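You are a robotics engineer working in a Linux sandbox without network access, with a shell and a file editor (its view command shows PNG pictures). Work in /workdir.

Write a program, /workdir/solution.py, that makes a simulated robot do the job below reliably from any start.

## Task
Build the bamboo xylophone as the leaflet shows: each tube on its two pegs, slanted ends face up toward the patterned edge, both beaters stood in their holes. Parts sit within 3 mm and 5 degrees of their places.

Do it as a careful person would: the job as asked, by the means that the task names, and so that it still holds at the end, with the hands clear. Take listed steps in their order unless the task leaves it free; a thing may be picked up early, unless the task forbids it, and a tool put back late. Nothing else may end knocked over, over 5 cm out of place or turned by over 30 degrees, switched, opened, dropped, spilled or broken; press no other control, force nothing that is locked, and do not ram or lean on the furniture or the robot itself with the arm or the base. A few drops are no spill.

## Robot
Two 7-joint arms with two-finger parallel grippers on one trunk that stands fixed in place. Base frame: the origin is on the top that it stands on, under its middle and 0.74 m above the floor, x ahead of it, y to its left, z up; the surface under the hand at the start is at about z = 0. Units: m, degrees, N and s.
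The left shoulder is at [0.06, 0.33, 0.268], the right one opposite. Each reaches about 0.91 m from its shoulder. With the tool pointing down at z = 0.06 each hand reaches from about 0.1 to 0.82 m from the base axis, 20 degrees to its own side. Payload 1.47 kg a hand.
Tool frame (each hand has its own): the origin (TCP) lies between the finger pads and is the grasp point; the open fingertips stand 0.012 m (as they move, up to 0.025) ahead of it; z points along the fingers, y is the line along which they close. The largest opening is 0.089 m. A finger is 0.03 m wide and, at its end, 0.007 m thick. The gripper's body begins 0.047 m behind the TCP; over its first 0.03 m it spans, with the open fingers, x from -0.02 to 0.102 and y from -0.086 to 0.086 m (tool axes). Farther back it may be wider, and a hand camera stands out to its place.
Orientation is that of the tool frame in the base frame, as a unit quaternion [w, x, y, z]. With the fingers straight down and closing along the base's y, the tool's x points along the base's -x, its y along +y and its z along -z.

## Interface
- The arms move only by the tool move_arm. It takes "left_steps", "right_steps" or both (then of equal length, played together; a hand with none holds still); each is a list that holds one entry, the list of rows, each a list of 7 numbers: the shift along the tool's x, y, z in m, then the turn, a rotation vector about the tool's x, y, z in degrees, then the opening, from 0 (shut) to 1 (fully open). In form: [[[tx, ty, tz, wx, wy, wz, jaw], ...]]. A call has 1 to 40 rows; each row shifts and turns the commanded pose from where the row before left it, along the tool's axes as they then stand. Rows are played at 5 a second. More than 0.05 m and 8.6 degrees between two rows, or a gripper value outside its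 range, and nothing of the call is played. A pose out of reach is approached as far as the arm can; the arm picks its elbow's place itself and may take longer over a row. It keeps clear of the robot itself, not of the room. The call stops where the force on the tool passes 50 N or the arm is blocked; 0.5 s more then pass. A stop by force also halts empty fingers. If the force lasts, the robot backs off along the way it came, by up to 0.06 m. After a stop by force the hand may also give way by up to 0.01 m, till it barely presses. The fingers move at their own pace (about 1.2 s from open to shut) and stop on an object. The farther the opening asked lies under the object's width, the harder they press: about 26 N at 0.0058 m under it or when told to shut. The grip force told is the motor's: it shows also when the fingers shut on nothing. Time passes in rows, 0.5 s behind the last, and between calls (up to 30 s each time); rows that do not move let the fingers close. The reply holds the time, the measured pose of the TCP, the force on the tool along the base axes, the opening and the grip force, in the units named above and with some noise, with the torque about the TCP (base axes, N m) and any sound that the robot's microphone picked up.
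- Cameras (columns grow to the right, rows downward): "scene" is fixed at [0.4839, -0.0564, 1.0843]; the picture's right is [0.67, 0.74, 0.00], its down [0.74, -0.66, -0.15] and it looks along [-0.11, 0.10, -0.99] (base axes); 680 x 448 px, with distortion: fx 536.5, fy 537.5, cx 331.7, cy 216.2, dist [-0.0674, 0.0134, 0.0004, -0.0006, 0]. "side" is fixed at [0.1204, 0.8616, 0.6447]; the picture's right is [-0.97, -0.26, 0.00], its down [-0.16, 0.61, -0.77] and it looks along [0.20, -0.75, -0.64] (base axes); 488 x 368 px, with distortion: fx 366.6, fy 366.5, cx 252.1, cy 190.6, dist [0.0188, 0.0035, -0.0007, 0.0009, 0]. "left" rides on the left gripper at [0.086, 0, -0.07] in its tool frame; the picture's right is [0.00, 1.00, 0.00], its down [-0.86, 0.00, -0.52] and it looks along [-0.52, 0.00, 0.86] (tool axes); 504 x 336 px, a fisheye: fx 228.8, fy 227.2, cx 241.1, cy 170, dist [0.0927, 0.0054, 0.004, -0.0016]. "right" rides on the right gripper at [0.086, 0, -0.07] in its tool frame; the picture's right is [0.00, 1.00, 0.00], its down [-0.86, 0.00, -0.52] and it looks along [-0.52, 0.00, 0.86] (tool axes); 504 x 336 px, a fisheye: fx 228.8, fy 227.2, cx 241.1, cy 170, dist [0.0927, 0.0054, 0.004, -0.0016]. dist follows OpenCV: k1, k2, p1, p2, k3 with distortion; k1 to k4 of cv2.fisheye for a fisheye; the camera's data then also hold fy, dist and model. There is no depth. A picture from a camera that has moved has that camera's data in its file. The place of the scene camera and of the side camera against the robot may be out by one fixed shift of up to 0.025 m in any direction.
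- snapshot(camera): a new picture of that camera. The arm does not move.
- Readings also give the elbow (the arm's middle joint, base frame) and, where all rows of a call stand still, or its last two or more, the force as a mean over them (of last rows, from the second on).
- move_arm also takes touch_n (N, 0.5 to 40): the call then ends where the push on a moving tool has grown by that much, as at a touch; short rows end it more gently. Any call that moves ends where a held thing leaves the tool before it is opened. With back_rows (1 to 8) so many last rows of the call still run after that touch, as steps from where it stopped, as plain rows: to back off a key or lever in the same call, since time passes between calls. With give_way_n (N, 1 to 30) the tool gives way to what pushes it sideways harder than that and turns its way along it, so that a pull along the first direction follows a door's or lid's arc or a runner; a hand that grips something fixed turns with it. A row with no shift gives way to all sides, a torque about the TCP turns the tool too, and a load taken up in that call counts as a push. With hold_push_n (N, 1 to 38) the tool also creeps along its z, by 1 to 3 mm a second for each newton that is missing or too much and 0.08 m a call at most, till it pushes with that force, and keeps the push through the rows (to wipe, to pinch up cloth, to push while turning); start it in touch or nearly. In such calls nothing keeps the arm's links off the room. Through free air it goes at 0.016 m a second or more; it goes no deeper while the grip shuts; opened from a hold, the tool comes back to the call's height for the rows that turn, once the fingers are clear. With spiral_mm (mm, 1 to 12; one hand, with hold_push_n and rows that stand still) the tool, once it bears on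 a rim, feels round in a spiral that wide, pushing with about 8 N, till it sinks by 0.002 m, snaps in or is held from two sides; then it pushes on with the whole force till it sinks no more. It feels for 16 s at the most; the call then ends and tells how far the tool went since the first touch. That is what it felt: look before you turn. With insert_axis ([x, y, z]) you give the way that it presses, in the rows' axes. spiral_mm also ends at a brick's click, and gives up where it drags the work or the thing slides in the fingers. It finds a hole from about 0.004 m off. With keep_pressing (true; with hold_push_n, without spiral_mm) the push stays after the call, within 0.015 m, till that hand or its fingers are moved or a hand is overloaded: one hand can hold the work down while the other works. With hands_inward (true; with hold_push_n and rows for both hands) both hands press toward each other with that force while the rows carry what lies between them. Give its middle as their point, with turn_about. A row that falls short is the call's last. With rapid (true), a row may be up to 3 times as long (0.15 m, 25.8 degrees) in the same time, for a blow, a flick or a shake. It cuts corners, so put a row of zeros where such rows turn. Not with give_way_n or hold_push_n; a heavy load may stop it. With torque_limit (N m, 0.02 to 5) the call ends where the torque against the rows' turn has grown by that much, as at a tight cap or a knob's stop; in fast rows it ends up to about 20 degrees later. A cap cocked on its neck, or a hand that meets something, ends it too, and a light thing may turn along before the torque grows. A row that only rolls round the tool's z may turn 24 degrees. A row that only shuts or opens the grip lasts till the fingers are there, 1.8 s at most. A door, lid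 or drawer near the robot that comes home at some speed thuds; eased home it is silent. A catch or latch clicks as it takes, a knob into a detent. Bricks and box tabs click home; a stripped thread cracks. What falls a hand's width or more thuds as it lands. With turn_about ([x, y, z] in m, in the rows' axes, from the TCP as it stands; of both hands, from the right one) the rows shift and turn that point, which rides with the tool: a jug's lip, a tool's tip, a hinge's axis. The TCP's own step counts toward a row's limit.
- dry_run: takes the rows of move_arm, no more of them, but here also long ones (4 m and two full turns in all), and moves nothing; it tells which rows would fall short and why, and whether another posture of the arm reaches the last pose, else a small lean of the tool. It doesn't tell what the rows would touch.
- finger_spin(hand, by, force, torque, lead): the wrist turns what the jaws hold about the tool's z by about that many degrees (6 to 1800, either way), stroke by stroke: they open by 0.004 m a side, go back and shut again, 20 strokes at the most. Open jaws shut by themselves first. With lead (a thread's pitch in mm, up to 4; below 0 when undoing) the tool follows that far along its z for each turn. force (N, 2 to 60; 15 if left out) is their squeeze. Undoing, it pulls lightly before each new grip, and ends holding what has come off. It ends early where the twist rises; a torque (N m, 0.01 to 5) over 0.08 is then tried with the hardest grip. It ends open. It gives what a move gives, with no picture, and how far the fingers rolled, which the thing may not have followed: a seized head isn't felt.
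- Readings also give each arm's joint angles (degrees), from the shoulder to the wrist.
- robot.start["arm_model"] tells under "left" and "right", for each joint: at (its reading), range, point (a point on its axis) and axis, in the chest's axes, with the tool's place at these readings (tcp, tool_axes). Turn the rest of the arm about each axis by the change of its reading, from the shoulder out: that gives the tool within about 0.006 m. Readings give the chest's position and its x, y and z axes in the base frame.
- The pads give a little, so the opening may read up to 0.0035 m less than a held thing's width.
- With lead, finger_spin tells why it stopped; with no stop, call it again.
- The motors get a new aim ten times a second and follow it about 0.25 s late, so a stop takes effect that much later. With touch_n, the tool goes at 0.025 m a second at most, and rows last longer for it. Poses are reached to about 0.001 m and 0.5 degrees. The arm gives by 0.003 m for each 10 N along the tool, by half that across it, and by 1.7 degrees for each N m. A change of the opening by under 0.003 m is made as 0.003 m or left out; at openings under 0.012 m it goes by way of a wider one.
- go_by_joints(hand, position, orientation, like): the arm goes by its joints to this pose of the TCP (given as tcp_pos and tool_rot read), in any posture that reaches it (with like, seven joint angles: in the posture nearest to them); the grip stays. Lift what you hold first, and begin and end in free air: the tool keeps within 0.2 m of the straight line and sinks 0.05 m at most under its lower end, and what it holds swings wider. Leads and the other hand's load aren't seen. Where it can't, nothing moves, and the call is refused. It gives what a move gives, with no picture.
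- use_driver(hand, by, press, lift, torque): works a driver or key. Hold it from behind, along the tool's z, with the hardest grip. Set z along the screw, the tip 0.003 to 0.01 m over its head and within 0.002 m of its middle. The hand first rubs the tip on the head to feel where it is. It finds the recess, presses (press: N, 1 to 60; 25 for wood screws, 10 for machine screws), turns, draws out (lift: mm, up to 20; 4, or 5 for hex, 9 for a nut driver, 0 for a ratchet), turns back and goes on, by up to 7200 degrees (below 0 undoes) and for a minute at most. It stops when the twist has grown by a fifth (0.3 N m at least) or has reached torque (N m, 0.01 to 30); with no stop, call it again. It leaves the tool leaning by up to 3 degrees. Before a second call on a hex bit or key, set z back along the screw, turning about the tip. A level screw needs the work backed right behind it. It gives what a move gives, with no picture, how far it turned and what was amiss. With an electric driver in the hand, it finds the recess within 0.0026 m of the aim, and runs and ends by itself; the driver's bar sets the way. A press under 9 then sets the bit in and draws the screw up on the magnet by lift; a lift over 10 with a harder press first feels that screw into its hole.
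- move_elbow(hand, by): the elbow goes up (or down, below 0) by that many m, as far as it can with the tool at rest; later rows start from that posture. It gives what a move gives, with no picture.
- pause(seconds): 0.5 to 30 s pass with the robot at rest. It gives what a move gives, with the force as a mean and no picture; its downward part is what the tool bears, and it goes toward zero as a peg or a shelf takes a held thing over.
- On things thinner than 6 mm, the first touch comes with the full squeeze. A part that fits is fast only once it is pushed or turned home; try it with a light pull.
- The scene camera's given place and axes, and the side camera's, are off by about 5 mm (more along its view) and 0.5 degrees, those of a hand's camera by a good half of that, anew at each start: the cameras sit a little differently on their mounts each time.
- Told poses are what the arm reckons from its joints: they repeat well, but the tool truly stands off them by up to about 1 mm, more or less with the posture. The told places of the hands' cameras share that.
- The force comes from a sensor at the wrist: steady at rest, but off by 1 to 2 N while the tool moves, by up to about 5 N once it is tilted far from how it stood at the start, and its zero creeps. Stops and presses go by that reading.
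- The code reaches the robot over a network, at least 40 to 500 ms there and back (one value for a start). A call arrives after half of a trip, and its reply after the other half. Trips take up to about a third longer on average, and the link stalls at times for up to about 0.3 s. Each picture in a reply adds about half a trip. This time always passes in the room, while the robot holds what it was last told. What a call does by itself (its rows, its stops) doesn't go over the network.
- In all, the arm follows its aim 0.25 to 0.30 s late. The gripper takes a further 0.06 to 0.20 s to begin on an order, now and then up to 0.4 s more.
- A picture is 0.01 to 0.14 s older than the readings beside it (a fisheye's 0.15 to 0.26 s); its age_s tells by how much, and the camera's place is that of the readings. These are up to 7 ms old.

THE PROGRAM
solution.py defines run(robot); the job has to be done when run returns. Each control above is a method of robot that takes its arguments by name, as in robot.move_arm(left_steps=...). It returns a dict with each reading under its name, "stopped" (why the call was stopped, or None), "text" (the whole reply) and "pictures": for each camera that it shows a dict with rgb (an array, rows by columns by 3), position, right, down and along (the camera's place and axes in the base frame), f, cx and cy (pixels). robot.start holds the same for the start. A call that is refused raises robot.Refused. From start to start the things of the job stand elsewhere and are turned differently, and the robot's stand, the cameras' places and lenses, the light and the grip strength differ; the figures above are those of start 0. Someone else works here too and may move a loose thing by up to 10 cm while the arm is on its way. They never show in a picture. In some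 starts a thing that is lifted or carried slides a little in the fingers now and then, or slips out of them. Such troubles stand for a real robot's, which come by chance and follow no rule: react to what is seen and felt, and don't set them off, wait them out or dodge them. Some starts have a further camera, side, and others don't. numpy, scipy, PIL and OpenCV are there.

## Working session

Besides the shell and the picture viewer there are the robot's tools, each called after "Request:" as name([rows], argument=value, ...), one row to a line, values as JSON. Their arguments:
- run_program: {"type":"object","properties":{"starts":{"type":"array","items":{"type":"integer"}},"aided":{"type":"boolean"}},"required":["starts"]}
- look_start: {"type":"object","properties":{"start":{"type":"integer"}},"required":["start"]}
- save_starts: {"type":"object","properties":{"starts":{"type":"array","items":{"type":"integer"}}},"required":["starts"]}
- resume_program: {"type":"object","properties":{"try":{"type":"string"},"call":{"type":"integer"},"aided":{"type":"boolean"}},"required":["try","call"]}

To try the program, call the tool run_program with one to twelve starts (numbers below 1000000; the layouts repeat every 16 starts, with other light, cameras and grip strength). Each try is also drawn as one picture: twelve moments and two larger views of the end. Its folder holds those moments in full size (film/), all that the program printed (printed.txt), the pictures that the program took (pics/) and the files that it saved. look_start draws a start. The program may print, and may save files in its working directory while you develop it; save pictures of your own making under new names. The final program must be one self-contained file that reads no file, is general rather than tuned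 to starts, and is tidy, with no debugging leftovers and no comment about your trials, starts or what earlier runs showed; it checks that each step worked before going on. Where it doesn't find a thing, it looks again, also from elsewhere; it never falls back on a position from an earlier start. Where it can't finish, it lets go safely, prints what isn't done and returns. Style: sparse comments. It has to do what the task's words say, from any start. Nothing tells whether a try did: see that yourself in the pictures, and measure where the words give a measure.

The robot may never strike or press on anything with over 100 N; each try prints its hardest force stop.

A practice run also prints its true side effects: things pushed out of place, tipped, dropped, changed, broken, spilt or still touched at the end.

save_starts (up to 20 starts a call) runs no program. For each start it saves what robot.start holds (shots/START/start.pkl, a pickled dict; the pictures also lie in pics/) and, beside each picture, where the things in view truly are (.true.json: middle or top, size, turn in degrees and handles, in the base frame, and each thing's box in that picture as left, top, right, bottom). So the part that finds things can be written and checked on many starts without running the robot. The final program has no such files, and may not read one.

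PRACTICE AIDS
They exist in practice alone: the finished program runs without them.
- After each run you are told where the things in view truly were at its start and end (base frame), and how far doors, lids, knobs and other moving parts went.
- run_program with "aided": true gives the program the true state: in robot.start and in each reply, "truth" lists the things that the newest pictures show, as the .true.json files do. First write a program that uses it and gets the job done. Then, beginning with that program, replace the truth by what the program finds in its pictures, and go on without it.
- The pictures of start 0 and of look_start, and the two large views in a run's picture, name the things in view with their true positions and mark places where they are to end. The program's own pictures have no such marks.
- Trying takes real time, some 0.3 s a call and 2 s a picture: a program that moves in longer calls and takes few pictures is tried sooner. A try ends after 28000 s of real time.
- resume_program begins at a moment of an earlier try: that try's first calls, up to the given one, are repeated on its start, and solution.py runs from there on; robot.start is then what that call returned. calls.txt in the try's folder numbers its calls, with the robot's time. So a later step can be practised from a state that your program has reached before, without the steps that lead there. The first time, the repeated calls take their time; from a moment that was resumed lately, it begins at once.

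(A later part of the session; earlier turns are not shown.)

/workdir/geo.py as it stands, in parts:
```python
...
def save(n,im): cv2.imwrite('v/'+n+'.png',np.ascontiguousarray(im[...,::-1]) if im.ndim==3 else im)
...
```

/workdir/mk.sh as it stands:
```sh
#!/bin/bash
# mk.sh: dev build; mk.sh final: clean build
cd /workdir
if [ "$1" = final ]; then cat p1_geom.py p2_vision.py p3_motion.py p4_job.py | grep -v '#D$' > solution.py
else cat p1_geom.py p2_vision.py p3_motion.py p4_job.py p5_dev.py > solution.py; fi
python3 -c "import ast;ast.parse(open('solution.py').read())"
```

Request:
run_program(starts=[95,96,97,98,99,100,101,102,103,104,105,107], aided=false)

```text
start 95: the program ran to its end; ended at 738 s after 511 calls; force stops 0; side effects: none; picture: runs/047_start95/film.png
truly, at the start (base frame, m): xylophone board middle [0.298, 0.049, 0.009], turned -2.0 degrees; trestle middle [0.364, -0.325, 0.07], turned -92.0 degrees; beater middle [0.37, -0.201, 0.063], turned -92.0 degrees; trestle middle [0.412, -0.327, 0.07], turned -92.0 degrees; beater middle [0.418, -0.202, 0.063], turned -92.0 degrees; pink banded bamboo tube middle [0.327, 0.356, 0.009], turned -73.0 degrees; purple banded bamboo tube middle [0.195, -0.244, 0.009], turned 178.0 degrees; blue banded bamboo tube middle [0.318, 0.236, 0.009], turned -86.0 degrees; teal banded bamboo tube middle [0.338, 0.48, 0.009], turned 12.0 degrees; green banded bamboo tube middle [0.356, -0.123, 0.009], turned 73.0 degrees; yellow banded bamboo tube middle [0.362, 0.188, 0.009], turned -86.0 degrees; orange banded bamboo tube middle [0.41, 0.444, 0.009], turned -1.0 degrees; red banded bamboo tube middle [0.284, 0.287, 0.009], turned -90.0 degrees; lantern leaflet middle [0.551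, -0.38, 0.133], turned 90.0 degrees; trestle stand middle [0.389, -0.313, 0.009], turned -92.0 degrees; grooved post middle [0.715, 0.175, 0.073], turned 90.0 degrees
truly, at the end (base frame, m): xylophone board middle [0.299, 0.049, 0.009], turned -2.0 degrees; trestle middle [0.302, 0.089, 0.07], turned 5.0 degrees; beater middle [0.173, 0.078, 0.063], turned -47.0 degrees; trestle middle [0.299, 0.01, 0.07], turned -9.0 degrees; beater middle [0.171, 0.028, 0.063], turned -47.0 degrees; pink banded bamboo tube middle [0.2, 0.053, 0.066], turned -2.0 degrees; purple banded bamboo tube middle [0.229, 0.052, 0.074], turned -2.0 degrees; blue banded bamboo tube middle [0.258, 0.051, 0.082], turned -2.0 degrees; teal banded bamboo tube middle [0.285, 0.049, 0.09], turned -2.0 degrees; green banded bamboo tube middle [0.313, 0.049, 0.098], turned -2.0 degrees; yellow banded bamboo tube middle [0.341, 0.048, 0.106], turned -2.0 degrees; orange banded bamboo tube middle [0.369, 0.046, 0.114], turned -2.0 degrees; red banded bamboo tube middle [0.397, 0.045, 0.122], turned -2.0 degrees
The xylophone is built.

start 96: the program ran to its end; ended at 881 s after 583 calls; force stops 0; side effects: none; picture: runs/047_start96/film.png
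truly, at the start (base frame, m): xylophone board middle [0.464, -0.017, 0.009], turned -174.0 degrees; trestle middle [0.354, -0.297, 0.07], turned -86.0 degrees; beater middle [0.347, -0.172, 0.063], turned -86.0 degrees; trestle middle [0.402, -0.293, 0.07], turned -86.0 degrees; beater middle [0.395, -0.169, 0.063], turned -86.0 degrees; pink banded bamboo tube middle [0.368, 0.17, 0.009], turned 101.0 degrees; purple banded bamboo tube middle [0.216, -0.312, 0.009], turned 117.0 degrees; blue banded bamboo tube middle [0.171, 0.168, 0.009], turned -79.0 degrees; teal banded bamboo tube middle [0.29, 0.495, 0.009], turned -128.0 degrees; green banded bamboo tube middle [0.226, -0.169, 0.009], turned -143.0 degrees; yellow banded bamboo tube middle [0.166, -0.011, 0.009], turned -128.0 degrees; orange banded bamboo tube middle [0.313, 0.368, 0.009], turned -98.0 degrees; red banded bamboo tube middle [0.319, 0.316, 0.009], turned -87.0 degrees; lantern leaflet middle [0.551, -0.38, 0.133], turned 90.0 degrees; trestle stand middle [0.377, -0.282, 0.009], turned -86.0 degrees; grooved post middle [0.715, 0.175, 0.073], turned 90.0 degrees
truly, at the end (base frame, m): xylophone board middle [0.465, -0.016, 0.009], turned -174.0 degrees; trestle middle [0.46, 0.023, 0.07], turned 180.0 degrees; beater middle [0.589, 0.025, 0.063], turned -85.0 degrees; trestle middle [0.468, -0.055, 0.07], turned -167.0 degrees; beater middle [0.594, -0.027, 0.063], turned -85.0 degrees; pink banded bamboo tube middle [0.563, -0.005, 0.066], turned -174.0 degrees; purple banded bamboo tube middle [0.536, -0.008, 0.074], turned -174.0 degrees; blue banded bamboo tube middle [0.508, -0.011, 0.082], turned -174.0 degrees; teal banded bamboo tube middle [0.48, -0.014, 0.09], turned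 -174.0 degrees; green banded bamboo tube middle [0.452, -0.017, 0.098], turned -174.0 degrees; yellow banded bamboo tube middle [0.424, -0.021, 0.106], turned -174.0 degrees; orange banded bamboo tube middle [0.396, -0.024, 0.114], turned -174.0 degrees; red banded bamboo tube middle [0.369, -0.027, 0.122], turned -174.0 degrees
the beater 2 leans
the beater 2 leans
The xylophone is built.

start 97: the program ran to its end; ended at 1019 s after 722 calls; force stops 0; side effects: none; picture: runs/047_start97/film.png
truly, at the start (base frame, m): xylophone board middle [0.294, 0.071, 0.009], turned -168.0 degrees; trestle middle [0.333, -0.25, 0.07], turned -91.0 degrees; beater middle [0.337, -0.125, 0.063], turned -91.0 degrees; trestle middle [0.381, -0.251, 0.07], turned -91.0 degrees; beater middle [0.385, -0.126, 0.063], turned -91.0 degrees; pink banded bamboo tube middle [0.224, 0.576, 0.009], turned -109.0 degrees; purple banded bamboo tube middle [0.202, -0.208, 0.009], turned 152.0 degrees; blue banded bamboo tube middle [0.257, 0.286, 0.009], turned -96.0 degrees; teal banded bamboo tube middle [0.29, 0.483, 0.009], turned -91.0 degrees; green banded bamboo tube middle [0.074, -0.149, 0.009], turned 131.0 degrees; yellow banded bamboo tube middle [0.292, 0.222, 0.009], turned -85.0 degrees; orange banded bamboo tube middle [0.273, 0.403, 0.009], turned -99.0 degrees; red banded bamboo tube middle [0.295, 0.336, 0.009], turned -95.0 degrees; trestle stand middle [0.357, -0.237, 0.009], turned -91.0 degrees; grooved post middle [0.715, 0.225, 0.073], turned 90.0 degrees; spindle middle [0.715, 0.185, 0.047], turned 90.0 degrees
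truly, at the end (base frame, m): xylophone board middle [0.294, 0.072, 0.009], turned -168.0 degrees; trestle middle [0.284, 0.11, 0.07], turned -174.0 degrees; beater middle [0.413, 0.125, 0.063], turned -79.0 degrees; trestle middle [0.301, 0.032, 0.07], turned -161.0 degrees; beater middle [0.424, 0.075, 0.063], turned -78.0 degrees; pink banded bamboo tube middle [0.39, 0.093, 0.066], turned -168.0 degrees; purple banded bamboo tube middle [0.363, 0.086, 0.074], turned -168.0 degrees; blue banded bamboo tube middle [0.335, 0.08, 0.082], turned -168.0 degrees; teal banded bamboo tube middle [0.308, 0.074, 0.09], turned -168.0 degrees; green banded bamboo tube middle [0.281, 0.068, 0.098], turned -167.0 degrees; yellow banded bamboo tube middle [0.254, 0.062, 0.106], turned -168.0 degrees; orange banded bamboo tube middle [0.227, 0.056, 0.114], turned -167.0 degrees; red banded bamboo tube middle [0.199, 0.049, 0.122], turned -167.0 degrees
the right arm stopped: stopped in row 2 (right hand): the force on the tool changed by as much as was asked; the commanded pose now lies on the row's line, as far along as the tool got; looking again
there is no way to carry the yellow tube
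the beater 2 leans
the beater 2 leans
The xylophone is built.

start 98: the program ran to its end; ended at 1077 s after 698 calls; force stops 0; side effects: none; picture: runs/047_start98/film.png
truly, at the start (base frame, m): xylophone board middle [0.437, -0.004, 0.009], turned 23.0 degrees; trestle middle [0.348, -0.346, 0.07], turned -79.0 degrees; beater middle [0.326, -0.223, 0.063], turned -79.0 degrees; trestle middle [0.395, -0.337, 0.07], turned -79.0 degrees; beater middle [0.373, -0.214, 0.063], turned -79.0 degrees; pink banded bamboo tube middle [0.264, 0.336, 0.009], turned -90.0 degrees; purple banded bamboo tube middle [0.145, -0.162, 0.009], turned 172.0 degrees; blue banded bamboo tube middle [0.173, 0.168, 0.009], turned -98.0 degrees; teal banded bamboo tube middle [0.236, 0.506, 0.009], turned -42.0 degrees; green banded bamboo tube middle [0.252, -0.307, 0.009], turned -172.0 degrees; yellow banded bamboo tube middle [0.186, 0.006, 0.009], turned -53.0 degrees; orange banded bamboo tube middle [0.315, 0.394, 0.009], turned -85.0 degrees; red banded bamboo tube middle [0.327, 0.279, 0.009], turned -88.0 degrees; lantern leaflet middle [0.551, -0.38, 0.133], turned 90.0 degrees; trestle stand middle [0.369, -0.328, 0.009], turned -79.0 degrees; grooved post middle [0.715, 0.175, 0.073], turned 90.0 degrees
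truly, at the end (base frame, m): xylophone board middle [0.437, -0.004, 0.009], turned 23.0 degrees; trestle middle [0.423, 0.033, 0.07], turned 30.0 degrees; beater middle [0.311, -0.032, 0.063], turned 23.0 degrees; trestle middle [0.454, -0.04, 0.07], turned 16.0 degrees; beater middle [0.331, -0.078, 0.063], turned -67.0 degrees; pink banded bamboo tube middle [0.348, -0.043, 0.066], turned 23.0 degrees; purple banded bamboo tube middle [0.373, -0.032, 0.074], turned 23.0 degrees; blue banded bamboo tube middle [0.399, -0.021, 0.082], turned 23.0 degrees; teal banded bamboo tube middle [0.424, -0.009, 0.09], turned 23.0 degrees; green banded bamboo tube middle [0.449, 0.001, 0.098], turned 23.0 degrees; yellow banded bamboo tube middle [0.475, 0.012, 0.106], turned 23.0 degrees; orange banded bamboo tube middle [0.502, 0.023, 0.114], turned 23.0 degrees; red banded bamboo tube middle [0.527, 0.034, 0.122], turned 23.0 degrees
the beater 1 leans
the beater 2 leans
the beater 2 leans
the beater 2 leans
the beater 2 leans
The xylophone is built.

start 99: the program ran to its end; ended at 744 s after 517 calls; force stops 0; side effects: none; picture: runs/047_start99/film.png
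truly, at the start (base frame, m): xylophone board middle [0.257, 0.079, 0.009], turned 164.0 degrees; trestle middle [0.329, -0.235, 0.07], turned -88.0 degrees; beater middle [0.326, -0.111, 0.063], turned -88.0 degrees; trestle middle [0.377, -0.234, 0.07], turned -88.0 degrees; beater middle [0.374, -0.109, 0.063], turned -88.0 degrees; pink banded bamboo tube middle [0.387, 0.403, 0.009], turned -75.0 degrees; purple banded bamboo tube middle [0.102, -0.178, 0.009], turned 27.0 degrees; blue banded bamboo tube middle [0.517, 0.078, 0.009], turned -124.0 degrees; teal banded bamboo tube middle [0.203, 0.577, 0.009], turned 109.0 degrees; green banded bamboo tube middle [0.275, -0.21, 0.009], turned 177.0 degrees; yellow banded bamboo tube middle [0.338, 0.311, 0.009], turned -111.0 degrees; orange banded bamboo tube middle [0.268, 0.459, 0.009], turned -90.0 degrees; red banded bamboo tube middle [0.246, 0.509, 0.009], turned -92.0 degrees; trestle stand middle [0.353, -0.221, 0.009], turned -88.0 degrees; lantern leaflet middle [0.551, -0.28, 0.133], turned 90.0 degrees; grooved post middle [0.715, 0.275, 0.073], turned 90.0 degrees
truly, at the end (base frame, m): xylophone board middle [0.26, 0.078, 0.009], turned 164.0 degrees; trestle middle [0.269, 0.116, 0.07], turned 158.0 degrees; beater middle [0.375, 0.021, 0.063], turned -61.0 degrees; trestle middle [0.248, 0.04, 0.07], turned 171.0 degrees; beater middle [0.389, 0.068, 0.063], turned -60.0 degrees; pink banded bamboo tube middle [0.354, 0.052, 0.066], turned 165.0 degrees; purple banded bamboo tube middle [0.328, 0.058, 0.074], turned 165.0 degrees; blue banded bamboo tube middle [0.301, 0.067, 0.082], turned 165.0 degrees; teal banded bamboo tube middle [0.274, 0.074, 0.09], turned 164.0 degrees; green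 banded bamboo tube middle [0.247, 0.082, 0.098], turned 165.0 degrees; yellow banded bamboo tube middle [0.22, 0.088, 0.106], turned 164.0 degrees; orange banded bamboo tube middle [0.193, 0.096, 0.114], turned 164.0 degrees; red banded bamboo tube middle [0.166, 0.105, 0.122], turned 165.0 degrees
The xylophone is built.

start 100: the program ran to its end; ended at 788 s after 543 calls; force stops 0; side effects: none; picture: runs/047_start100/film.png
truly, at the start (base frame, m): xylophone board middle [0.439, -0.217, 0.009], turned -21.0 degrees; trestle middle [0.345, -0.519, 0.07], turned -90.0 degrees; beater middle [0.346, -0.394, 0.063], turned -90.0 degrees; trestle middle [0.393, -0.519, 0.07], turned -90.0 degrees; beater middle [0.394, -0.394, 0.063], turned -90.0 degrees; pink banded bamboo tube middle [0.314, 0.089, 0.009], turned -97.0 degrees; purple banded bamboo tube middle [0.114, -0.481, 0.009], turned 107.0 degrees; blue banded bamboo tube middle [0.169, -0.171, 0.009], turned -81.0 degrees; teal banded bamboo tube middle [0.132, 0.115, 0.009], turned 77.0 degrees; green banded bamboo tube middle [0.2, -0.62, 0.009], turned -162.0 degrees; yellow banded bamboo tube middle [0.138, -0.09, 0.009], turned 69.0 degrees; orange banded bamboo tube middle [0.232, 0.315, 0.009], turned 123.0 degrees; red banded bamboo tube middle [0.194, 0.018, 0.009], turned 97.0 degrees; xylophone leaflet middle [0.556, 0.161, 0.133], turned -88.0 degrees; lantern leaflet middle [0.551, -0.58, 0.133], turned 90.0 degrees; trestle stand middle [0.369, -0.505, 0.009], turned -90.0 degrees
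truly, at the end (base frame, m): xylophone board middle [0.439, -0.217, 0.009], turned -21.0 degrees; trestle middle [0.455, -0.18, 0.07], turned -14.0 degrees; beater middle [0.328, -0.149, 0.063], turned -21.0 degrees; trestle middle [0.427, -0.255, 0.07], turned -27.0 degrees; beater middle [0.311, -0.196, 0.063], turned -66.0 degrees; pink banded bamboo tube middle [0.348, -0.183, 0.066], turned -21.0 degrees; purple banded bamboo tube middle [0.374, -0.192, 0.074], turned -21.0 degrees; blue banded bamboo tube middle [0.4, -0.203, 0.082], turned -20.0 degrees; teal banded bamboo tube middle [0.427, -0.212, 0.09], turned -20.0 degrees; green banded bamboo tube middle [0.453, -0.222, 0.098], turned -21.0 degrees; yellow banded bamboo tube middle [0.479, -0.232, 0.106], turned -21.0 degrees; orange banded bamboo tube middle [0.505, -0.242, 0.114], turned -21.0 degrees; red banded bamboo tube middle [0.532, -0.252, 0.122], turned -21.0 degrees
The xylophone is built.

start 101: the program ran to its end; ended at 1233 s after 690 calls; force stops 0; side effects: none; picture: runs/047_start101/film.png
truly, at the start (base frame, m): xylophone board middle [0.434, -0.011, 0.009], turned 174.0 degrees; trestle middle [0.311, -0.285, 0.07], turned -111.0 degrees; beater middle [0.357, -0.17, 0.063], turned -111.0 degrees; trestle middle [0.356, -0.303, 0.07], turned -111.0 degrees; beater middle [0.402, -0.187, 0.063], turned -111.0 degrees; pink banded bamboo tube middle [0.29, 0.327, 0.009], turned -98.0 degrees; purple banded bamboo tube middle [0.105, -0.234, 0.009], turned -71.0 degrees; blue banded bamboo tube middle [0.328, 0.221, 0.009], turned -91.0 degrees; teal banded bamboo tube middle [0.274, 0.45, 0.009], turned -102.0 degrees; green banded bamboo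 tube middle [0.128, -0.029, 0.009], turned 138.0 degrees; yellow banded bamboo tube middle [0.237, 0.16, 0.009], turned -107.0 degrees; orange banded bamboo tube middle [0.311, 0.391, 0.009], turned -90.0 degrees; red banded bamboo tube middle [0.335, 0.277, 0.009], turned -90.0 degrees; trestle stand middle [0.339, -0.281, 0.009], turned -111.0 degrees; lantern leaflet middle [0.551, -0.38, 0.133], turned 90.0 degrees; xylophone leaflet middle [0.553, 0.374, 0.133], turned -92.0 degrees
truly, at the end (base frame, m): xylophone board middle [0.434, -0.01, 0.009], turned 174.0 degrees; trestle middle [0.437, 0.029, 0.07], turned 167.0 degrees; beater middle [0.558, -0.048, 0.063], turned -96.0 degrees; trestle middle [0.428, -0.05, 0.07], turned -179.0 degrees; beater middle [0.563, 0.001, 0.063], turned -51.0 degrees; pink banded bamboo tube middle [0.531, -0.021, 0.066], turned 174.0 degrees; purple banded bamboo tube middle [0.504, -0.019, 0.074], turned 174.0 degrees; blue banded bamboo tube middle [0.476, -0.015, 0.082], turned 174.0 degrees; teal banded bamboo tube middle [0.448, -0.013, 0.09], turned 174.0 degrees; green banded bamboo tube middle [0.421, -0.01, 0.098], turned 174.0 degrees; yellow banded bamboo tube middle [0.393, -0.006, 0.106], turned 174.0 degrees; orange banded bamboo tube middle [0.365, -0.004, 0.114], turned 174.0 degrees; red banded bamboo tube middle [0.337, 0.0, 0.122], turned 174.0 degrees
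there is no way to carry the purple tube; looking again
the beater 2 leans
the beater 2 leans
The xylophone is built.

start 102: the program ran to its end; ended at 909 s after 640 calls; force stops 0; side effects: none; picture: runs/047_start102/film.png
truly, at the start (base frame, m): xylophone board middle [0.377, 0.101, 0.009], turned -82.0 degrees; trestle middle [0.356, -0.26, 0.07], turned -84.0 degrees; beater middle [0.344, -0.136, 0.063], turned -84.0 degrees; trestle middle [0.404, -0.255, 0.07], turned -84.0 degrees; beater middle [0.392, -0.131, 0.063], turned -84.0 degrees; pink banded bamboo tube middle [0.209, 0.291, 0.009], turned -54.0 degrees; purple banded bamboo tube middle [0.194, -0.027, 0.009], turned 24.0 degrees; blue banded bamboo tube middle [0.539, 0.035, 0.009], turned 158.0 degrees; teal banded bamboo tube middle [0.198, 0.568, 0.009], turned -62.0 degrees; green banded bamboo tube middle [0.113, -0.175, 0.009], turned 101.0 degrees; yellow banded bamboo tube middle [0.168, 0.137, 0.009], turned 11.0 degrees; orange banded bamboo tube middle [0.355, 0.449, 0.009], turned -74.0 degrees; red banded bamboo tube middle [0.284, 0.37, 0.009], turned -87.0 degrees; xylophone leaflet middle [0.559, 0.48, 0.133], turned -90.0 degrees; grooved post middle [0.715, 0.275, 0.073], turned 90.0 degrees; grooved post middle [0.715, 0.315, 0.073], turned 90.0 degrees
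truly, at the end (base frame, m): xylophone board middle [0.377, 0.101, 0.009], turned -82.0 degrees; trestle middle [0.338, 0.094, 0.07], turned -88.0 degrees; beater middle [0.383, 0.231, 0.063], turned -37.0 degrees; trestle middle [0.417, 0.105, 0.07], turned -75.0 degrees; beater middle [0.334, 0.224, 0.063], turned -82.0 degrees; pink banded bamboo tube middle [0.363, 0.198, 0.066], turned -82.0 degrees; purple banded bamboo tube middle [0.367, 0.171, 0.074], turned -82.0 degrees; blue banded bamboo tube middle [0.371, 0.143, 0.082], turned -82.0 degrees; teal banded bamboo tube middle [0.376, 0.115, 0.09], turned -82.0 degrees; green banded bamboo tube middle [0.379, 0.087, 0.098], turned -82.0 degrees; yellow banded bamboo tube middle [0.384, 0.06, 0.106], turned -82.0 degrees; orange banded bamboo tube middle [0.388, 0.032, 0.114], turned -81.0 degrees; red banded bamboo tube middle [0.392, 0.004, 0.122], turned -82.0 degrees
the purple tube is not where it was; looking again
the beater 2 leans
The xylophone is built.

start 103: the program ran to its end; ended at 878 s after 512 calls; force stops 0; side effects: none; picture: runs/047_start103/film.png
truly, at the start (base frame, m): xylophone board middle [0.405, 0.033, 0.009], turned 174.0 degrees; trestle middle [0.33, -0.287, 0.07], turned -101.0 degrees; beater middle [0.354, -0.165, 0.063], turned -101.0 degrees; trestle middle [0.377, -0.296, 0.07], turned -101.0 degrees; beater middle [0.401, -0.174, 0.063], turned -101.0 degrees; pink banded bamboo tube middle [0.16, 0.2, 0.009], turned -63.0 degrees; purple banded bamboo tube middle [0.205, -0.241, 0.009], turned 180.0 degrees; blue banded bamboo tube middle [0.327, 0.195, 0.009], turned 75.0 degrees; teal banded bamboo tube middle [0.259,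 0.438, 0.009], turned -97.0 degrees; green banded bamboo tube middle [0.186, -0.019, 0.009], turned 32.0 degrees; yellow banded bamboo tube middle [0.346, 0.261, 0.009], turned -89.0 degrees; orange banded bamboo tube middle [0.165, 0.532, 0.009], turned 100.0 degrees; red banded bamboo tube middle [0.318, 0.37, 0.009], turned -79.0 degrees; xylophone leaflet middle [0.558, 0.381, 0.133], turned -93.0 degrees; grooved post middle [0.715, 0.225, 0.073], turned 90.0 degrees; grooved post middle [0.715, 0.265, 0.073], turned 90.0 degrees
truly, at the end (base frame, m): xylophone board middle [0.407, 0.034, 0.009], turned 175.0 degrees; trestle middle [0.409, 0.073, 0.07], turned 168.0 degrees; beater middle [0.532, -0.003, 0.063], turned -96.0 degrees; trestle middle [0.402, -0.006, 0.07], turned -179.0 degrees; beater middle [0.536, 0.047, 0.063], turned -51.0 degrees; pink banded bamboo tube middle [0.505, 0.024, 0.066], turned 175.0 degrees; purple banded bamboo tube middle [0.477, 0.027, 0.074], turned 174.0 degrees; blue banded bamboo tube middle [0.449, 0.03, 0.082], turned 175.0 degrees; teal banded bamboo tube middle [0.422, 0.031, 0.09], turned 175.0 degrees; green banded bamboo tube middle [0.394, 0.034, 0.098], turned 175.0 degrees; yellow banded bamboo tube middle [0.366, 0.037, 0.106], turned 175.0 degrees; orange banded bamboo tube middle [0.338, 0.04, 0.114], turned 175.0 degrees; red banded bamboo tube middle [0.31, 0.043, 0.122], turned 175.0 degrees
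The xylophone is built.

start 104: the program ran to its end; ended at 1305 s after 767 calls; force stops 0; side effects: lantern leaflet was pushed out of place; picture: runs/047_start104/film.png
truly, at the start (base frame, m): xylophone board middle [0.42, 0.111, 0.009], turned 91.0 degrees; trestle middle [0.365, -0.261, 0.07], turned -88.0 degrees; beater middle [0.363, -0.137, 0.063], turned -88.0 degrees; trestle middle [0.413, -0.26, 0.07], turned -88.0 degrees; beater middle [0.411, -0.135, 0.063], turned -88.0 degrees; pink banded bamboo tube middle [0.197, 0.474, 0.009], turned 74.0 degrees; purple banded bamboo tube middle [0.219, -0.046, 0.009], turned -2.0 degrees; blue banded bamboo tube middle [0.295, 0.312, 0.009], turned -110.0 degrees; teal banded bamboo tube middle [0.312, 0.533, 0.009], turned -93.0 degrees; green banded bamboo tube middle [0.192, -0.194, 0.009], turned -68.0 degrees; yellow banded bamboo tube middle [0.147, 0.174, 0.009], turned 33.0 degrees; orange banded bamboo tube middle [0.346, 0.608, 0.009], turned 75.0 degrees; red banded bamboo tube middle [0.319, 0.385, 0.009], turned -99.0 degrees; trestle stand middle [0.389, -0.247, 0.009], turned -88.0 degrees; lantern leaflet middle [0.551, -0.28, 0.133], turned 90.0 degrees; xylophone leaflet middle [0.559, 0.48, 0.133], turned -90.0 degrees
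truly, at the end (base frame, m): xylophone board middle [0.421, 0.11, 0.009], turned 91.0 degrees; trestle middle [0.461, 0.111, 0.07], turned 84.0 degrees; beater middle [0.448, -0.017, 0.063], turned -44.0 degrees; trestle middle [0.381, 0.11, 0.07], turned 98.0 degrees; beater middle [0.398, -0.018, 0.063], turned -90.0 degrees; pink banded bamboo tube middle [0.423, 0.012, 0.066], turned 90.0 degrees; purple banded bamboo tube middle [0.422, 0.04, 0.074], turned 91.0 degrees; blue banded bamboo tube middle [0.421, 0.067, 0.082], turned 91.0 degrees; teal banded bamboo tube middle [0.421, 0.095, 0.09], turned 91.0 degrees; green banded bamboo tube middle [0.421, 0.123, 0.098], turned 91.0 degrees; yellow banded bamboo tube middle [0.42, 0.151, 0.106], turned 91.0 degrees; orange banded bamboo tube middle [0.419, 0.179, 0.114], turned 91.0 degrees; red banded bamboo tube middle [0.419, 0.207, 0.122], turned 91.0 degrees
the teal tube is not where it was; looking again
the beater 1 leans
the beater 2 leans
the beater 2 leans
The xylophone is built.

start 105: the program ran to its end; ended at 942 s after 670 calls; force stops 0; side effects: none; picture: runs/047_start105/film.png
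truly, at the start (base frame, m): xylophone board middle [0.452, -0.009, 0.009], turned 0.0 degrees; trestle middle [0.342, -0.331, 0.07], turned -94.0 degrees; beater middle [0.353, -0.207, 0.063], turned -94.0 degrees; trestle middle [0.39, -0.335, 0.07], turned -94.0 degrees; beater middle [0.401, -0.211, 0.063], turned -94.0 degrees; pink banded bamboo tube middle [0.312, 0.53, 0.009], turned -77.0 degrees; purple banded bamboo tube middle [0.216, -0.314, 0.009], turned -98.0 degrees; blue banded bamboo tube middle [0.244, 0.11, 0.009], turned -90.0 degrees; teal banded bamboo tube middle [0.252, 0.411, 0.009], turned -170.0 degrees; green banded bamboo tube middle [0.159, -0.155, 0.009], turned 0.0 degrees; yellow banded bamboo tube middle [0.209, -0.009, 0.009], turned 174.0 degrees; orange banded bamboo tube middle [0.264, 0.293, 0.009], turned -84.0 degrees; red banded bamboo tube middle [0.204, 0.231, 0.009], turned -98.0 degrees; lantern leaflet middle [0.551, -0.38, 0.133], turned 90.0 degrees; trestle stand middle [0.367, -0.32, 0.009], turned -94.0 degrees; top frame middle [0.78, -0.35, 0.018], turned 90.0 degrees
truly, at the end (base frame, m): xylophone board middle [0.452, -0.009, 0.009], turned 0.0 degrees; trestle middle [0.454, 0.03, 0.07], turned 6.0 degrees; beater middle [0.325, -0.034, 0.063], turned -89.0 degrees; trestle middle [0.453, -0.049, 0.07], turned -7.0 degrees; beater middle [0.325, 0.015, 0.063], turned -45.0 degrees; pink banded bamboo tube middle [0.354, -0.009, 0.066], turned 0.0 degrees; purple banded bamboo tube middle [0.381, -0.008, 0.074], turned -1.0 degrees; blue banded bamboo tube middle [0.41, -0.009, 0.082], turned -1.0 degrees; teal banded bamboo tube middle [0.437, -0.009, 0.09], turned -1.0 degrees; green banded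 bamboo tube middle [0.466, -0.009, 0.098], turned -1.0 degrees; yellow banded bamboo tube middle [0.493, -0.009, 0.106], turned 0.0 degrees; orange banded bamboo tube middle [0.521, -0.009, 0.114], turned 0.0 degrees; red banded bamboo tube middle [0.549, -0.009, 0.122], turned 0.0 degrees
the yellow tube is not where it was; looking again
the beater 1 leans
the beater 2 leans
The xylophone is built.

start 107: the program ran to its end; ended at 1217 s after 643 calls; force stops 0; side effects: none; picture: runs/047_start107/film.png
truly, at the start (base frame, m): xylophone board middle [0.341, 0.082, 0.009], turned -93.0 degrees; trestle middle [0.329, -0.261, 0.07], turned -89.0 degrees; beater middle [0.328, -0.137, 0.063], turned -89.0 degrees; trestle middle [0.377, -0.26, 0.07], turned -89.0 degrees; beater middle [0.376, -0.136, 0.063], turned -89.0 degrees; pink banded bamboo tube middle [0.391, 0.4, 0.009], turned -73.0 degrees; purple banded bamboo tube middle [0.212, -0.229, 0.009], turned 79.0 degrees; blue banded bamboo tube middle [0.543, 0.11, 0.009], turned -162.0 degrees; teal banded bamboo tube middle [0.35, 0.53, 0.009], turned -167.0 degrees; green banded bamboo tube middle [0.169, -0.077, 0.009], turned -21.0 degrees; yellow banded bamboo tube middle [0.169, 0.119, 0.009], turned -148.0 degrees; orange banded bamboo tube middle [0.285, 0.273, 0.009], turned 91.0 degrees; red banded bamboo tube middle [0.229, 0.329, 0.009], turned -101.0 degrees; trestle stand middle [0.352, -0.247, 0.009], turned -89.0 degrees; grooved post middle [0.715, 0.275, 0.073], turned 90.0 degrees; lantern leaflet middle [0.551, -0.28, 0.133], turned 90.0 degrees
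truly, at the end (base frame, m): xylophone board middle [0.341, 0.082, 0.009], turned -93.0 degrees; trestle middle [0.302, 0.082, 0.07], turned -100.0 degrees; beater middle [0.373, 0.207, 0.063], turned -48.0 degrees; trestle middle [0.381, 0.078, 0.07], turned -87.0 degrees; beater middle [0.323, 0.21, 0.063], turned -49.0 degrees; pink banded bamboo tube middle [0.348, 0.18, 0.066], turned -93.0 degrees; purple banded bamboo tube middle [0.346, 0.151, 0.074], turned -93.0 degrees; blue banded bamboo tube middle [0.345, 0.123, 0.082], turned -93.0 degrees; teal banded bamboo tube middle [0.343, 0.095, 0.09], turned -93.0 degrees; green banded bamboo tube middle [0.341, 0.067, 0.098], turned -94.0 degrees; yellow banded bamboo tube middle [0.339, 0.04, 0.106], turned -93.0 degrees; orange banded bamboo tube middle [0.337, 0.012, 0.114], turned -93.0 degrees; red banded bamboo tube middle [0.335, -0.016, 0.122], turned -93.0 degrees
the pink tube is not where it was; looking again
the beater 2 leans
The xylophone is built.
```

View /workdir/runs/047_start104/film.png

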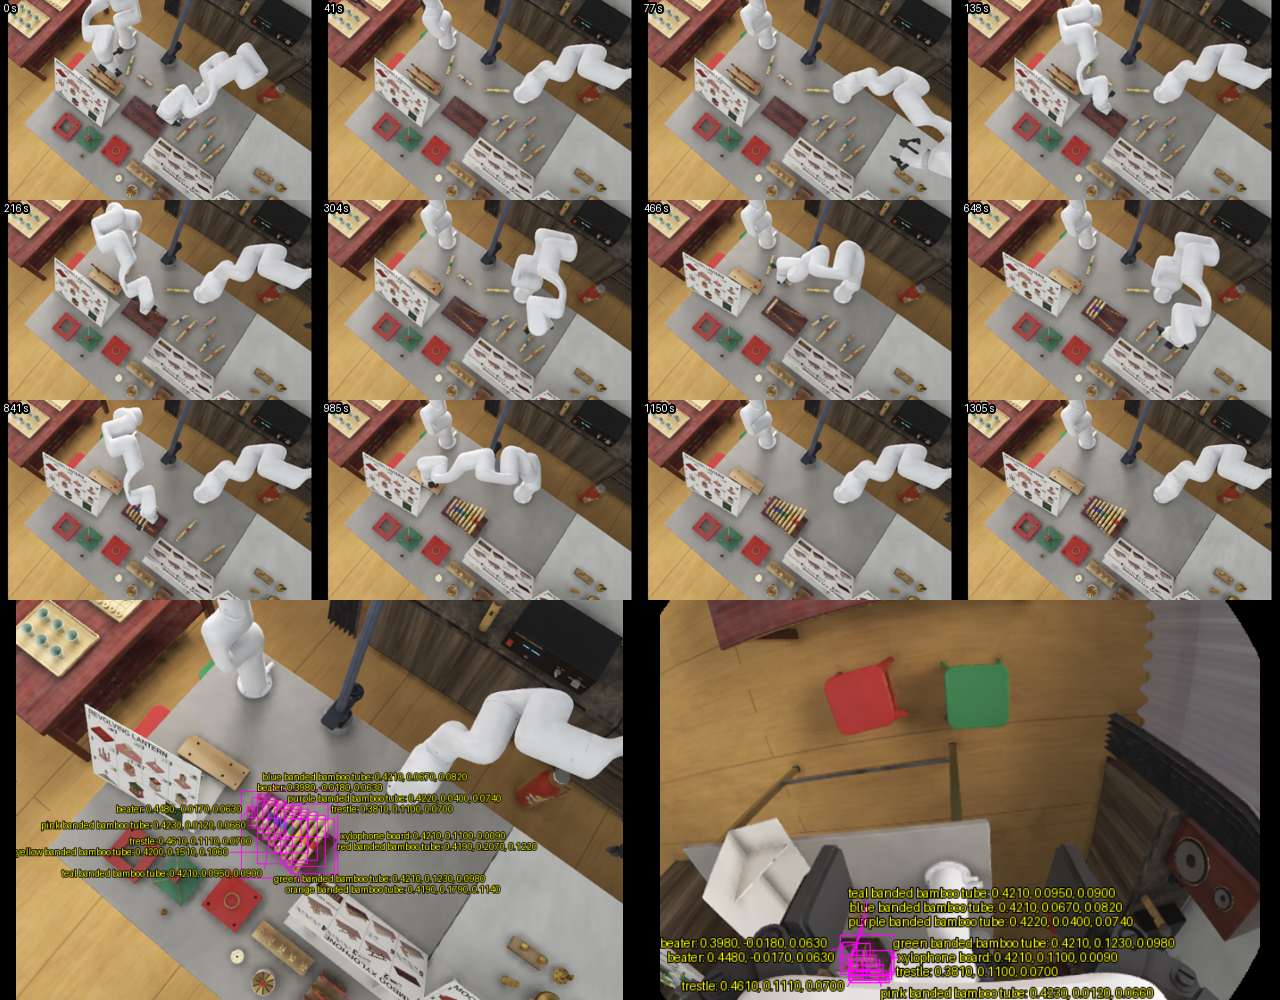

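```bash
cd /workdir && ls runs/047_start104 runs/047_start104/film; ls runs/047_start104/pics | wc -l; head -c 2500 runs/047_start104/calls.txt
```

```text
runs/047_start104:
calls.txt
film
film.png
pics
printed.txt
solution.py

runs/047_start104/film:
00_0s.png
01_41s.png
02_77s.png
03_135s.png
04_216s.png
05_304s.png
06_466s.png
07_648s.png
08_841s.png
09_985s.png
10_1150s.png
11_1305s.png
356
1 0.2 s dry_run
2 1.9 s move_arm
3 2.2 s dry_run
4 3.9 s move_arm
5 8.2 s go_by_joints
6 14.6 s go_by_joints
7 16.0 s pause
8 16.3 s snapshot
9 22.7 s go_by_joints
10 24.1 s pause
11 24.4 s snapshot
12 27.5 s go_by_joints
13 28.8 s pause
14 29.2 s snapshot
15 31.4 s go_by_joints
16 32.7 s pause
17 33.1 s snapshot
18 36.0 s go_by_joints
19 37.4 s pause
20 37.8 s snapshot
21 39.8 s go_by_joints
22 41.1 s pause
23 41.5 s snapshot
24 46.5 s go_by_joints
25 50.2 s go_by_joints
26 51.5 s pause
27 52.0 s snapshot
28 58.4 s go_by_joints
29 59.8 s pause
30 60.1 s snapshot
31 63.2 s go_by_joints
32 64.6 s pause
33 64.9 s snapshot
34 67.2 s go_by_joints
35 68.5 s pause
36 68.8 s snapshot
37 71.8 s go_by_joints
38 73.1 s pause
39 73.4 s snapshot
40 75.5 s go_by_joints
41 76.8 s pause
42 77.2 s snapshot
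43 97.1 s go_by_joints
44 97.5 s dry_run
45 98.8 s pause
46 99.1 s snapshot
47 102.6 s move_arm
48 103.9 s pause
49 104.3 s snapshot
50 104.8 s dry_run
51 107.2 s move_arm
52 111.8 s go_by_joints
53 112.2 s dry_run
54 113.5 s pause
55 113.9 s snapshot
56 116.5 s move_arm
57 117.9 s pause
58 118.3 s snapshot
59 118.9 s dry_run
60 121.4 s move_arm
61 125.0 s go_by_joints
62 129.2 s go_by_joints
63 129.6 s dry_run
64 130.9 s pause
65 131.3 s snapshot
66 134.7 s move_arm
67 136.0 s pause
68 136.4 s snapshot
69 136.9 s dry_run
70 139.4 s move_arm
71 143.9 s go_by_joints
72 144.3 s dry_run
73 145.7 s pause
74 146.0 s snapshot
75 148.8 s move_arm
76 150.2 s pause
77 150.5 s snapshot
78 164.8 s dry_run
79 167.3 s move_arm
80 169.4 s move_arm
81 173.0 s go_by_joints
82 173.3 s dry_run
83 176.0 s move_arm
84 177.4 s pause
85 177.7 s snapshot
86 180.8 s move_arm
87 182.1 s pause
88 182.5 s snapshot
89 184.2 s move_arm
90 185.8 s move_arm
91 187.3 s move_arm
92 190.0 s move_arm
93 191.2 s move_arm
94 192.5 s pause
95 192.9 s snapshot
96 194.7 s dry_run
97 203.9 s move_arm
98 207.2 s move_arm
99 208.5 s pause
100 208.9 s snapshot
101 211.6 s move_arm
102 212.9 s pause
103 213.2 s snapshot
104 215.5 s move_arm
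105 218.9 s move_arm
106 220.2 s pause
107 220.6 s snapshot
108 223.2 s move_arm
109 225.1 s move_arm
110 226.4 s pause
111 226.8 s snapshot
112 228.1 s dry_run
113 230.5 s move_arm
114 231.8 s move_arm
115 237.2 s go_by_joints
116 237.5 s dry_run
117 240.0 s move_arm
118 241.3 s pause
119 241.7 s snapshot
120 244.6 s move_arm
121 246.0 s pause
122 246.3 s snapshot
123 248.0 s move_arm
124 249.5 s move_arm
125 251.2 s move_arm
126 253.1 s move_arm
127 254.1 s move_arm
128 255.5
```

```bash
cd /workdir && python3 - <<'E'
from PIL import Image
fs=['00_0s','04_216s','05_304s','06_466s']
ims=[Image.open(f'runs/047_start104/film/{f}.png').convert('RGB') for f in fs]
w,h=ims[0].size
o=Image.new('RGB',(2*w,2*h))
for k,i in enumerate(ims): o.paste(i,((k%2)*w,(k//2)*h))
o.save('v/o.png'); print(w,h)
E
ls runs/047_start104/pics | head -12; cat runs/047_start104/pics/$(ls runs/047_start104/pics | grep json | sed -n 6p); awk '$2>295 && $2<470' runs/047_start104/calls.txt | tr '\n' ';' | sed 's/ s / /g'
```

```text
640 400
000_left.json
000_left.png
000_right.json
000_right.png
000_scene.json
000_scene.png
000_side.json
000_side.png
010_right.json
010_right.png
014_right.json
014_right.png
{"position": [0.1686, -0.1203, 0.4986], "right": [0.0029, 1.0, -0.0006], "down": [0.6503, -0.0014, 0.7598], "along": [0.7598, -0.0025, -0.6503], "f": 228.8, "cx": 241.1, "cy": 170.0, "fy": 227.2, "dist": [0.0927, 0.0054, 0.004, -0.0016], "model": "fisheye", "age_s": 0.189}148 299.4 go_by_joints;149 301.3 move_arm;150 303.8 go_by_joints;151 304.2 dry_run;152 306.9 move_arm;153 308.2 pause;154 308.5 snapshot;155 311.9 move_arm;156 313.3 pause;157 313.6 snapshot;158 315.5 move_arm;159 317.2 move_arm;160 318.9 move_arm;161 320.8 move_arm;162 321.9 move_arm;163 323.2 pause;164 323.6 snapshot;165 324.6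 dry_run;166 331.6 move_arm;167 333.0 pause;168 333.4 snapshot;169 335.6 move_arm;170 337.0 pause;171 337.3 snapshot;172 339.3 move_arm;173 341.3 move_arm;174 342.7 pause;175 343.0 snapshot;176 345.6 move_arm;177 346.9 pause;178 347.3 snapshot;179 349.4 move_arm;180 350.8 pause;181 351.1 snapshot;182 352.9 move_arm;183 355.5 move_arm;184 356.9 pause;185 357.2 snapshot;186 359.7 move_arm;187 361.1 pause;188 361.4 snapshot;189 363.4 move_arm;190 364.8 pause;191 365.1 snapshot;192 367.0 move_arm;193 369.4 move_arm;194 370.8 pause;195 371.1 snapshot;196 373.6 move_arm;197 375.2 pause;198 375.5 snapshot;199 377.4 move_arm;200 378.7 pause;201 379.1 snapshot;202 380.9 move_arm;203 382.8 move_arm;204 384.1 pause;205 384.5 snapshot;206 386.8 move_arm;207 388.1 pause;208 388.5 snapshot;209 390.6 move_arm;210 392.0 pause;211 392.4 snapshot;212 394.3 move_arm;213 396.0 move_arm;214 397.4 pause;215 397.7 snapshot;216 400.1 move_arm;217 401.5 pause;218 401.8 snapshot;219 404.8 move_arm;220 406.1 pause;221 406.5 snapshot;222 408.1 move_arm;223 410.1 move_arm;224 411.5 pause;225 411.8 snapshot;226 414.1 move_arm;227 415.4 pause;228 415.8 snapshot;229 417.6 move_arm;230 419.0 pause;231 419.4 snapshot;232 421.0 move_arm;233 422.8 move_arm;234 424.1 pause;235 424.5 snapshot;236 426.8 move_arm;237 428.1 pause;238 428.5 snapshot;239 430.3 move_arm;240 431.6 pause;241 432.0 snapshot;242 433.6 move_arm;243 438.4 move_arm;244 439.8 pause;245 440.1 snapshot;246 442.4 move_arm;247 444.3 move_arm;248 445.7 pause;249 446.0 snapshot;250 446.9 dry_run;251 449.5 move_arm;252 450.8 move_arm;253 453.1 go_by_joints;254 453.5 dry_run;255 456.2 move_arm;256 457.5 pause;257 457.9 snapshot;258 461.1 move_arm;259 462.5 pause;260 462.9 snapshot;261 464.8 move_arm;262 466.5 move_arm;263 468.1 move_arm;
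```

View /workdir/v/o.png

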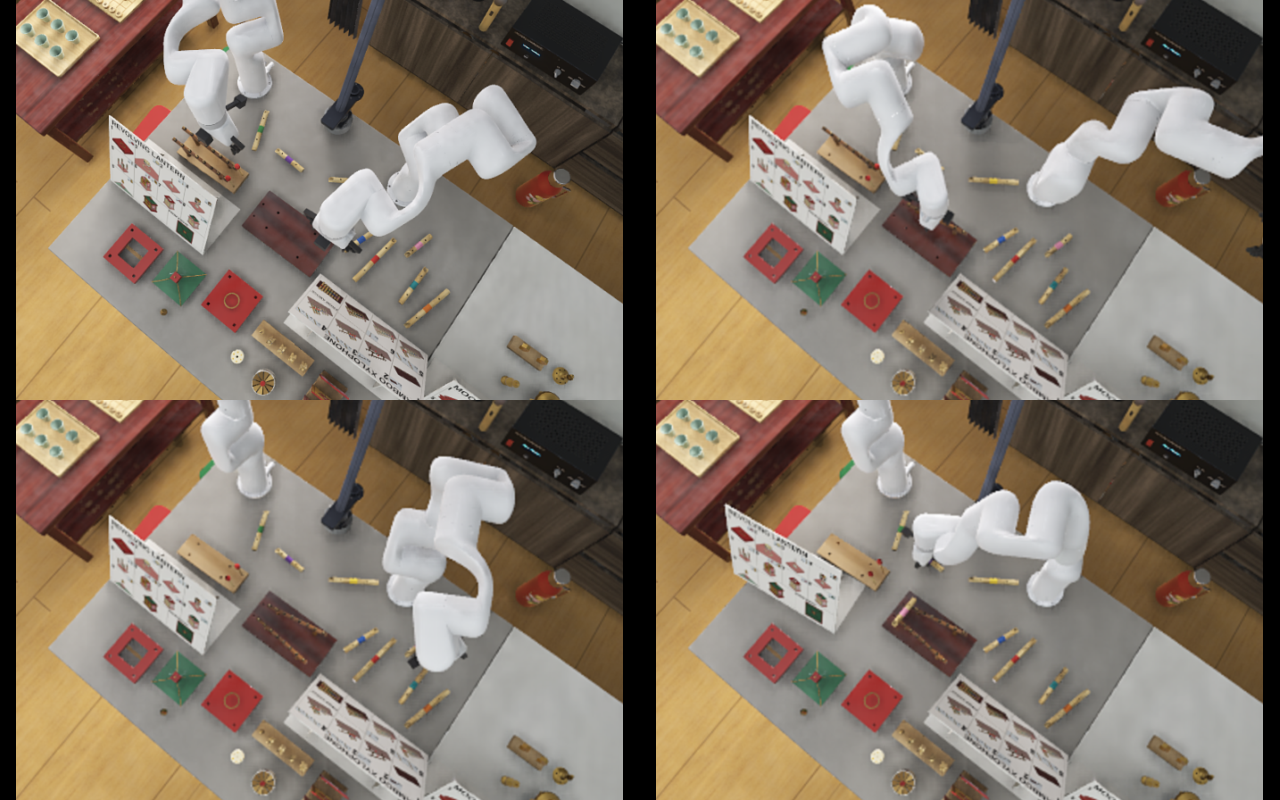

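```bash
cd /workdir && cp solution.py bak/final_047.py && ./mk.sh && ls runs/047_start104/pics | grep png | sed -n 40,75p | tr '\n' ' '
```

```text
187_left.png 195_left.png 199_left.png 202_left.png 207_left.png 210_left.png 213_left.png 217_left.png 221_left.png 224_left.png 228_left.png 231_left.png 235_left.png 239_left.png 242_left.png 245_left.png 250_left.png 253_left.png 256_left.png 260_left.png 263_left.png 267_left.png 271_left.png 274_left.png 277_left.png 281_left.png 286_left.png 294_left.png 297_left.png 305_left.png 309_left.png 312_left.png 317_left.png 321_left.png 335_right.png 338_right.png 
```

Request:
run_program(starts=[104], aided=false)

```text
start 104: the program ran to its end; ended at 976 s after 556 calls; force stops 0; side effects: none; picture: runs/048_start104/film.png
truly, at the start (base frame, m): xylophone board middle [0.42, 0.111, 0.009], turned 91.0 degrees; trestle middle [0.365, -0.261, 0.07], turned -88.0 degrees; beater middle [0.363, -0.137, 0.063], turned -88.0 degrees; trestle middle [0.413, -0.26, 0.07], turned -88.0 degrees; beater middle [0.411, -0.135, 0.063], turned -88.0 degrees; pink banded bamboo tube middle [0.197, 0.474, 0.009], turned 74.0 degrees; purple banded bamboo tube middle [0.219, -0.046, 0.009], turned -2.0 degrees; blue banded bamboo tube middle [0.295, 0.312, 0.009], turned -110.0 degrees; teal banded bamboo tube middle [0.312, 0.533, 0.009], turned -93.0 degrees; green banded bamboo tube middle [0.192, -0.194, 0.009], turned -68.0 degrees; yellow banded bamboo tube middle [0.147, 0.174, 0.009], turned 33.0 degrees; orange banded bamboo tube middle [0.346, 0.608, 0.009], turned 75.0 degrees; red banded bamboo tube middle [0.319, 0.385, 0.009], turned -99.0 degrees; trestle stand middle [0.389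, -0.247, 0.009], turned -88.0 degrees; lantern leaflet middle [0.551, -0.28, 0.133], turned 90.0 degrees; xylophone leaflet middle [0.559, 0.48, 0.133], turned -90.0 degrees
truly, at the end (base frame, m): xylophone board middle [0.42, 0.11, 0.009], turned 91.0 degrees; trestle middle [0.46, 0.112, 0.07], turned 84.0 degrees; beater middle [0.447, -0.016, 0.063], turned -89.0 degrees; trestle middle [0.381, 0.111, 0.07], turned 97.0 degrees; beater middle [0.398, -0.017, 0.063], turned -90.0 degrees; pink banded bamboo tube middle [0.422, 0.012, 0.066], turned 91.0 degrees; purple banded bamboo tube middle [0.421, 0.04, 0.074], turned 91.0 degrees; blue banded bamboo tube middle [0.42, 0.068, 0.082], turned 91.0 degrees; teal banded bamboo tube middle [0.421, 0.095, 0.09], turned 91.0 degrees; green banded bamboo tube middle [0.42, 0.123, 0.098], turned 91.0 degrees; yellow banded bamboo tube middle [0.419, 0.151, 0.106], turned 91.0 degrees; orange banded bamboo tube middle [0.42, 0.179, 0.114], turned 91.0 degrees; red banded bamboo tube middle [0.42, 0.208, 0.122], turned 91.0 degrees
the beater 1 leans
The xylophone is built.
cpu 71 pics 120
```

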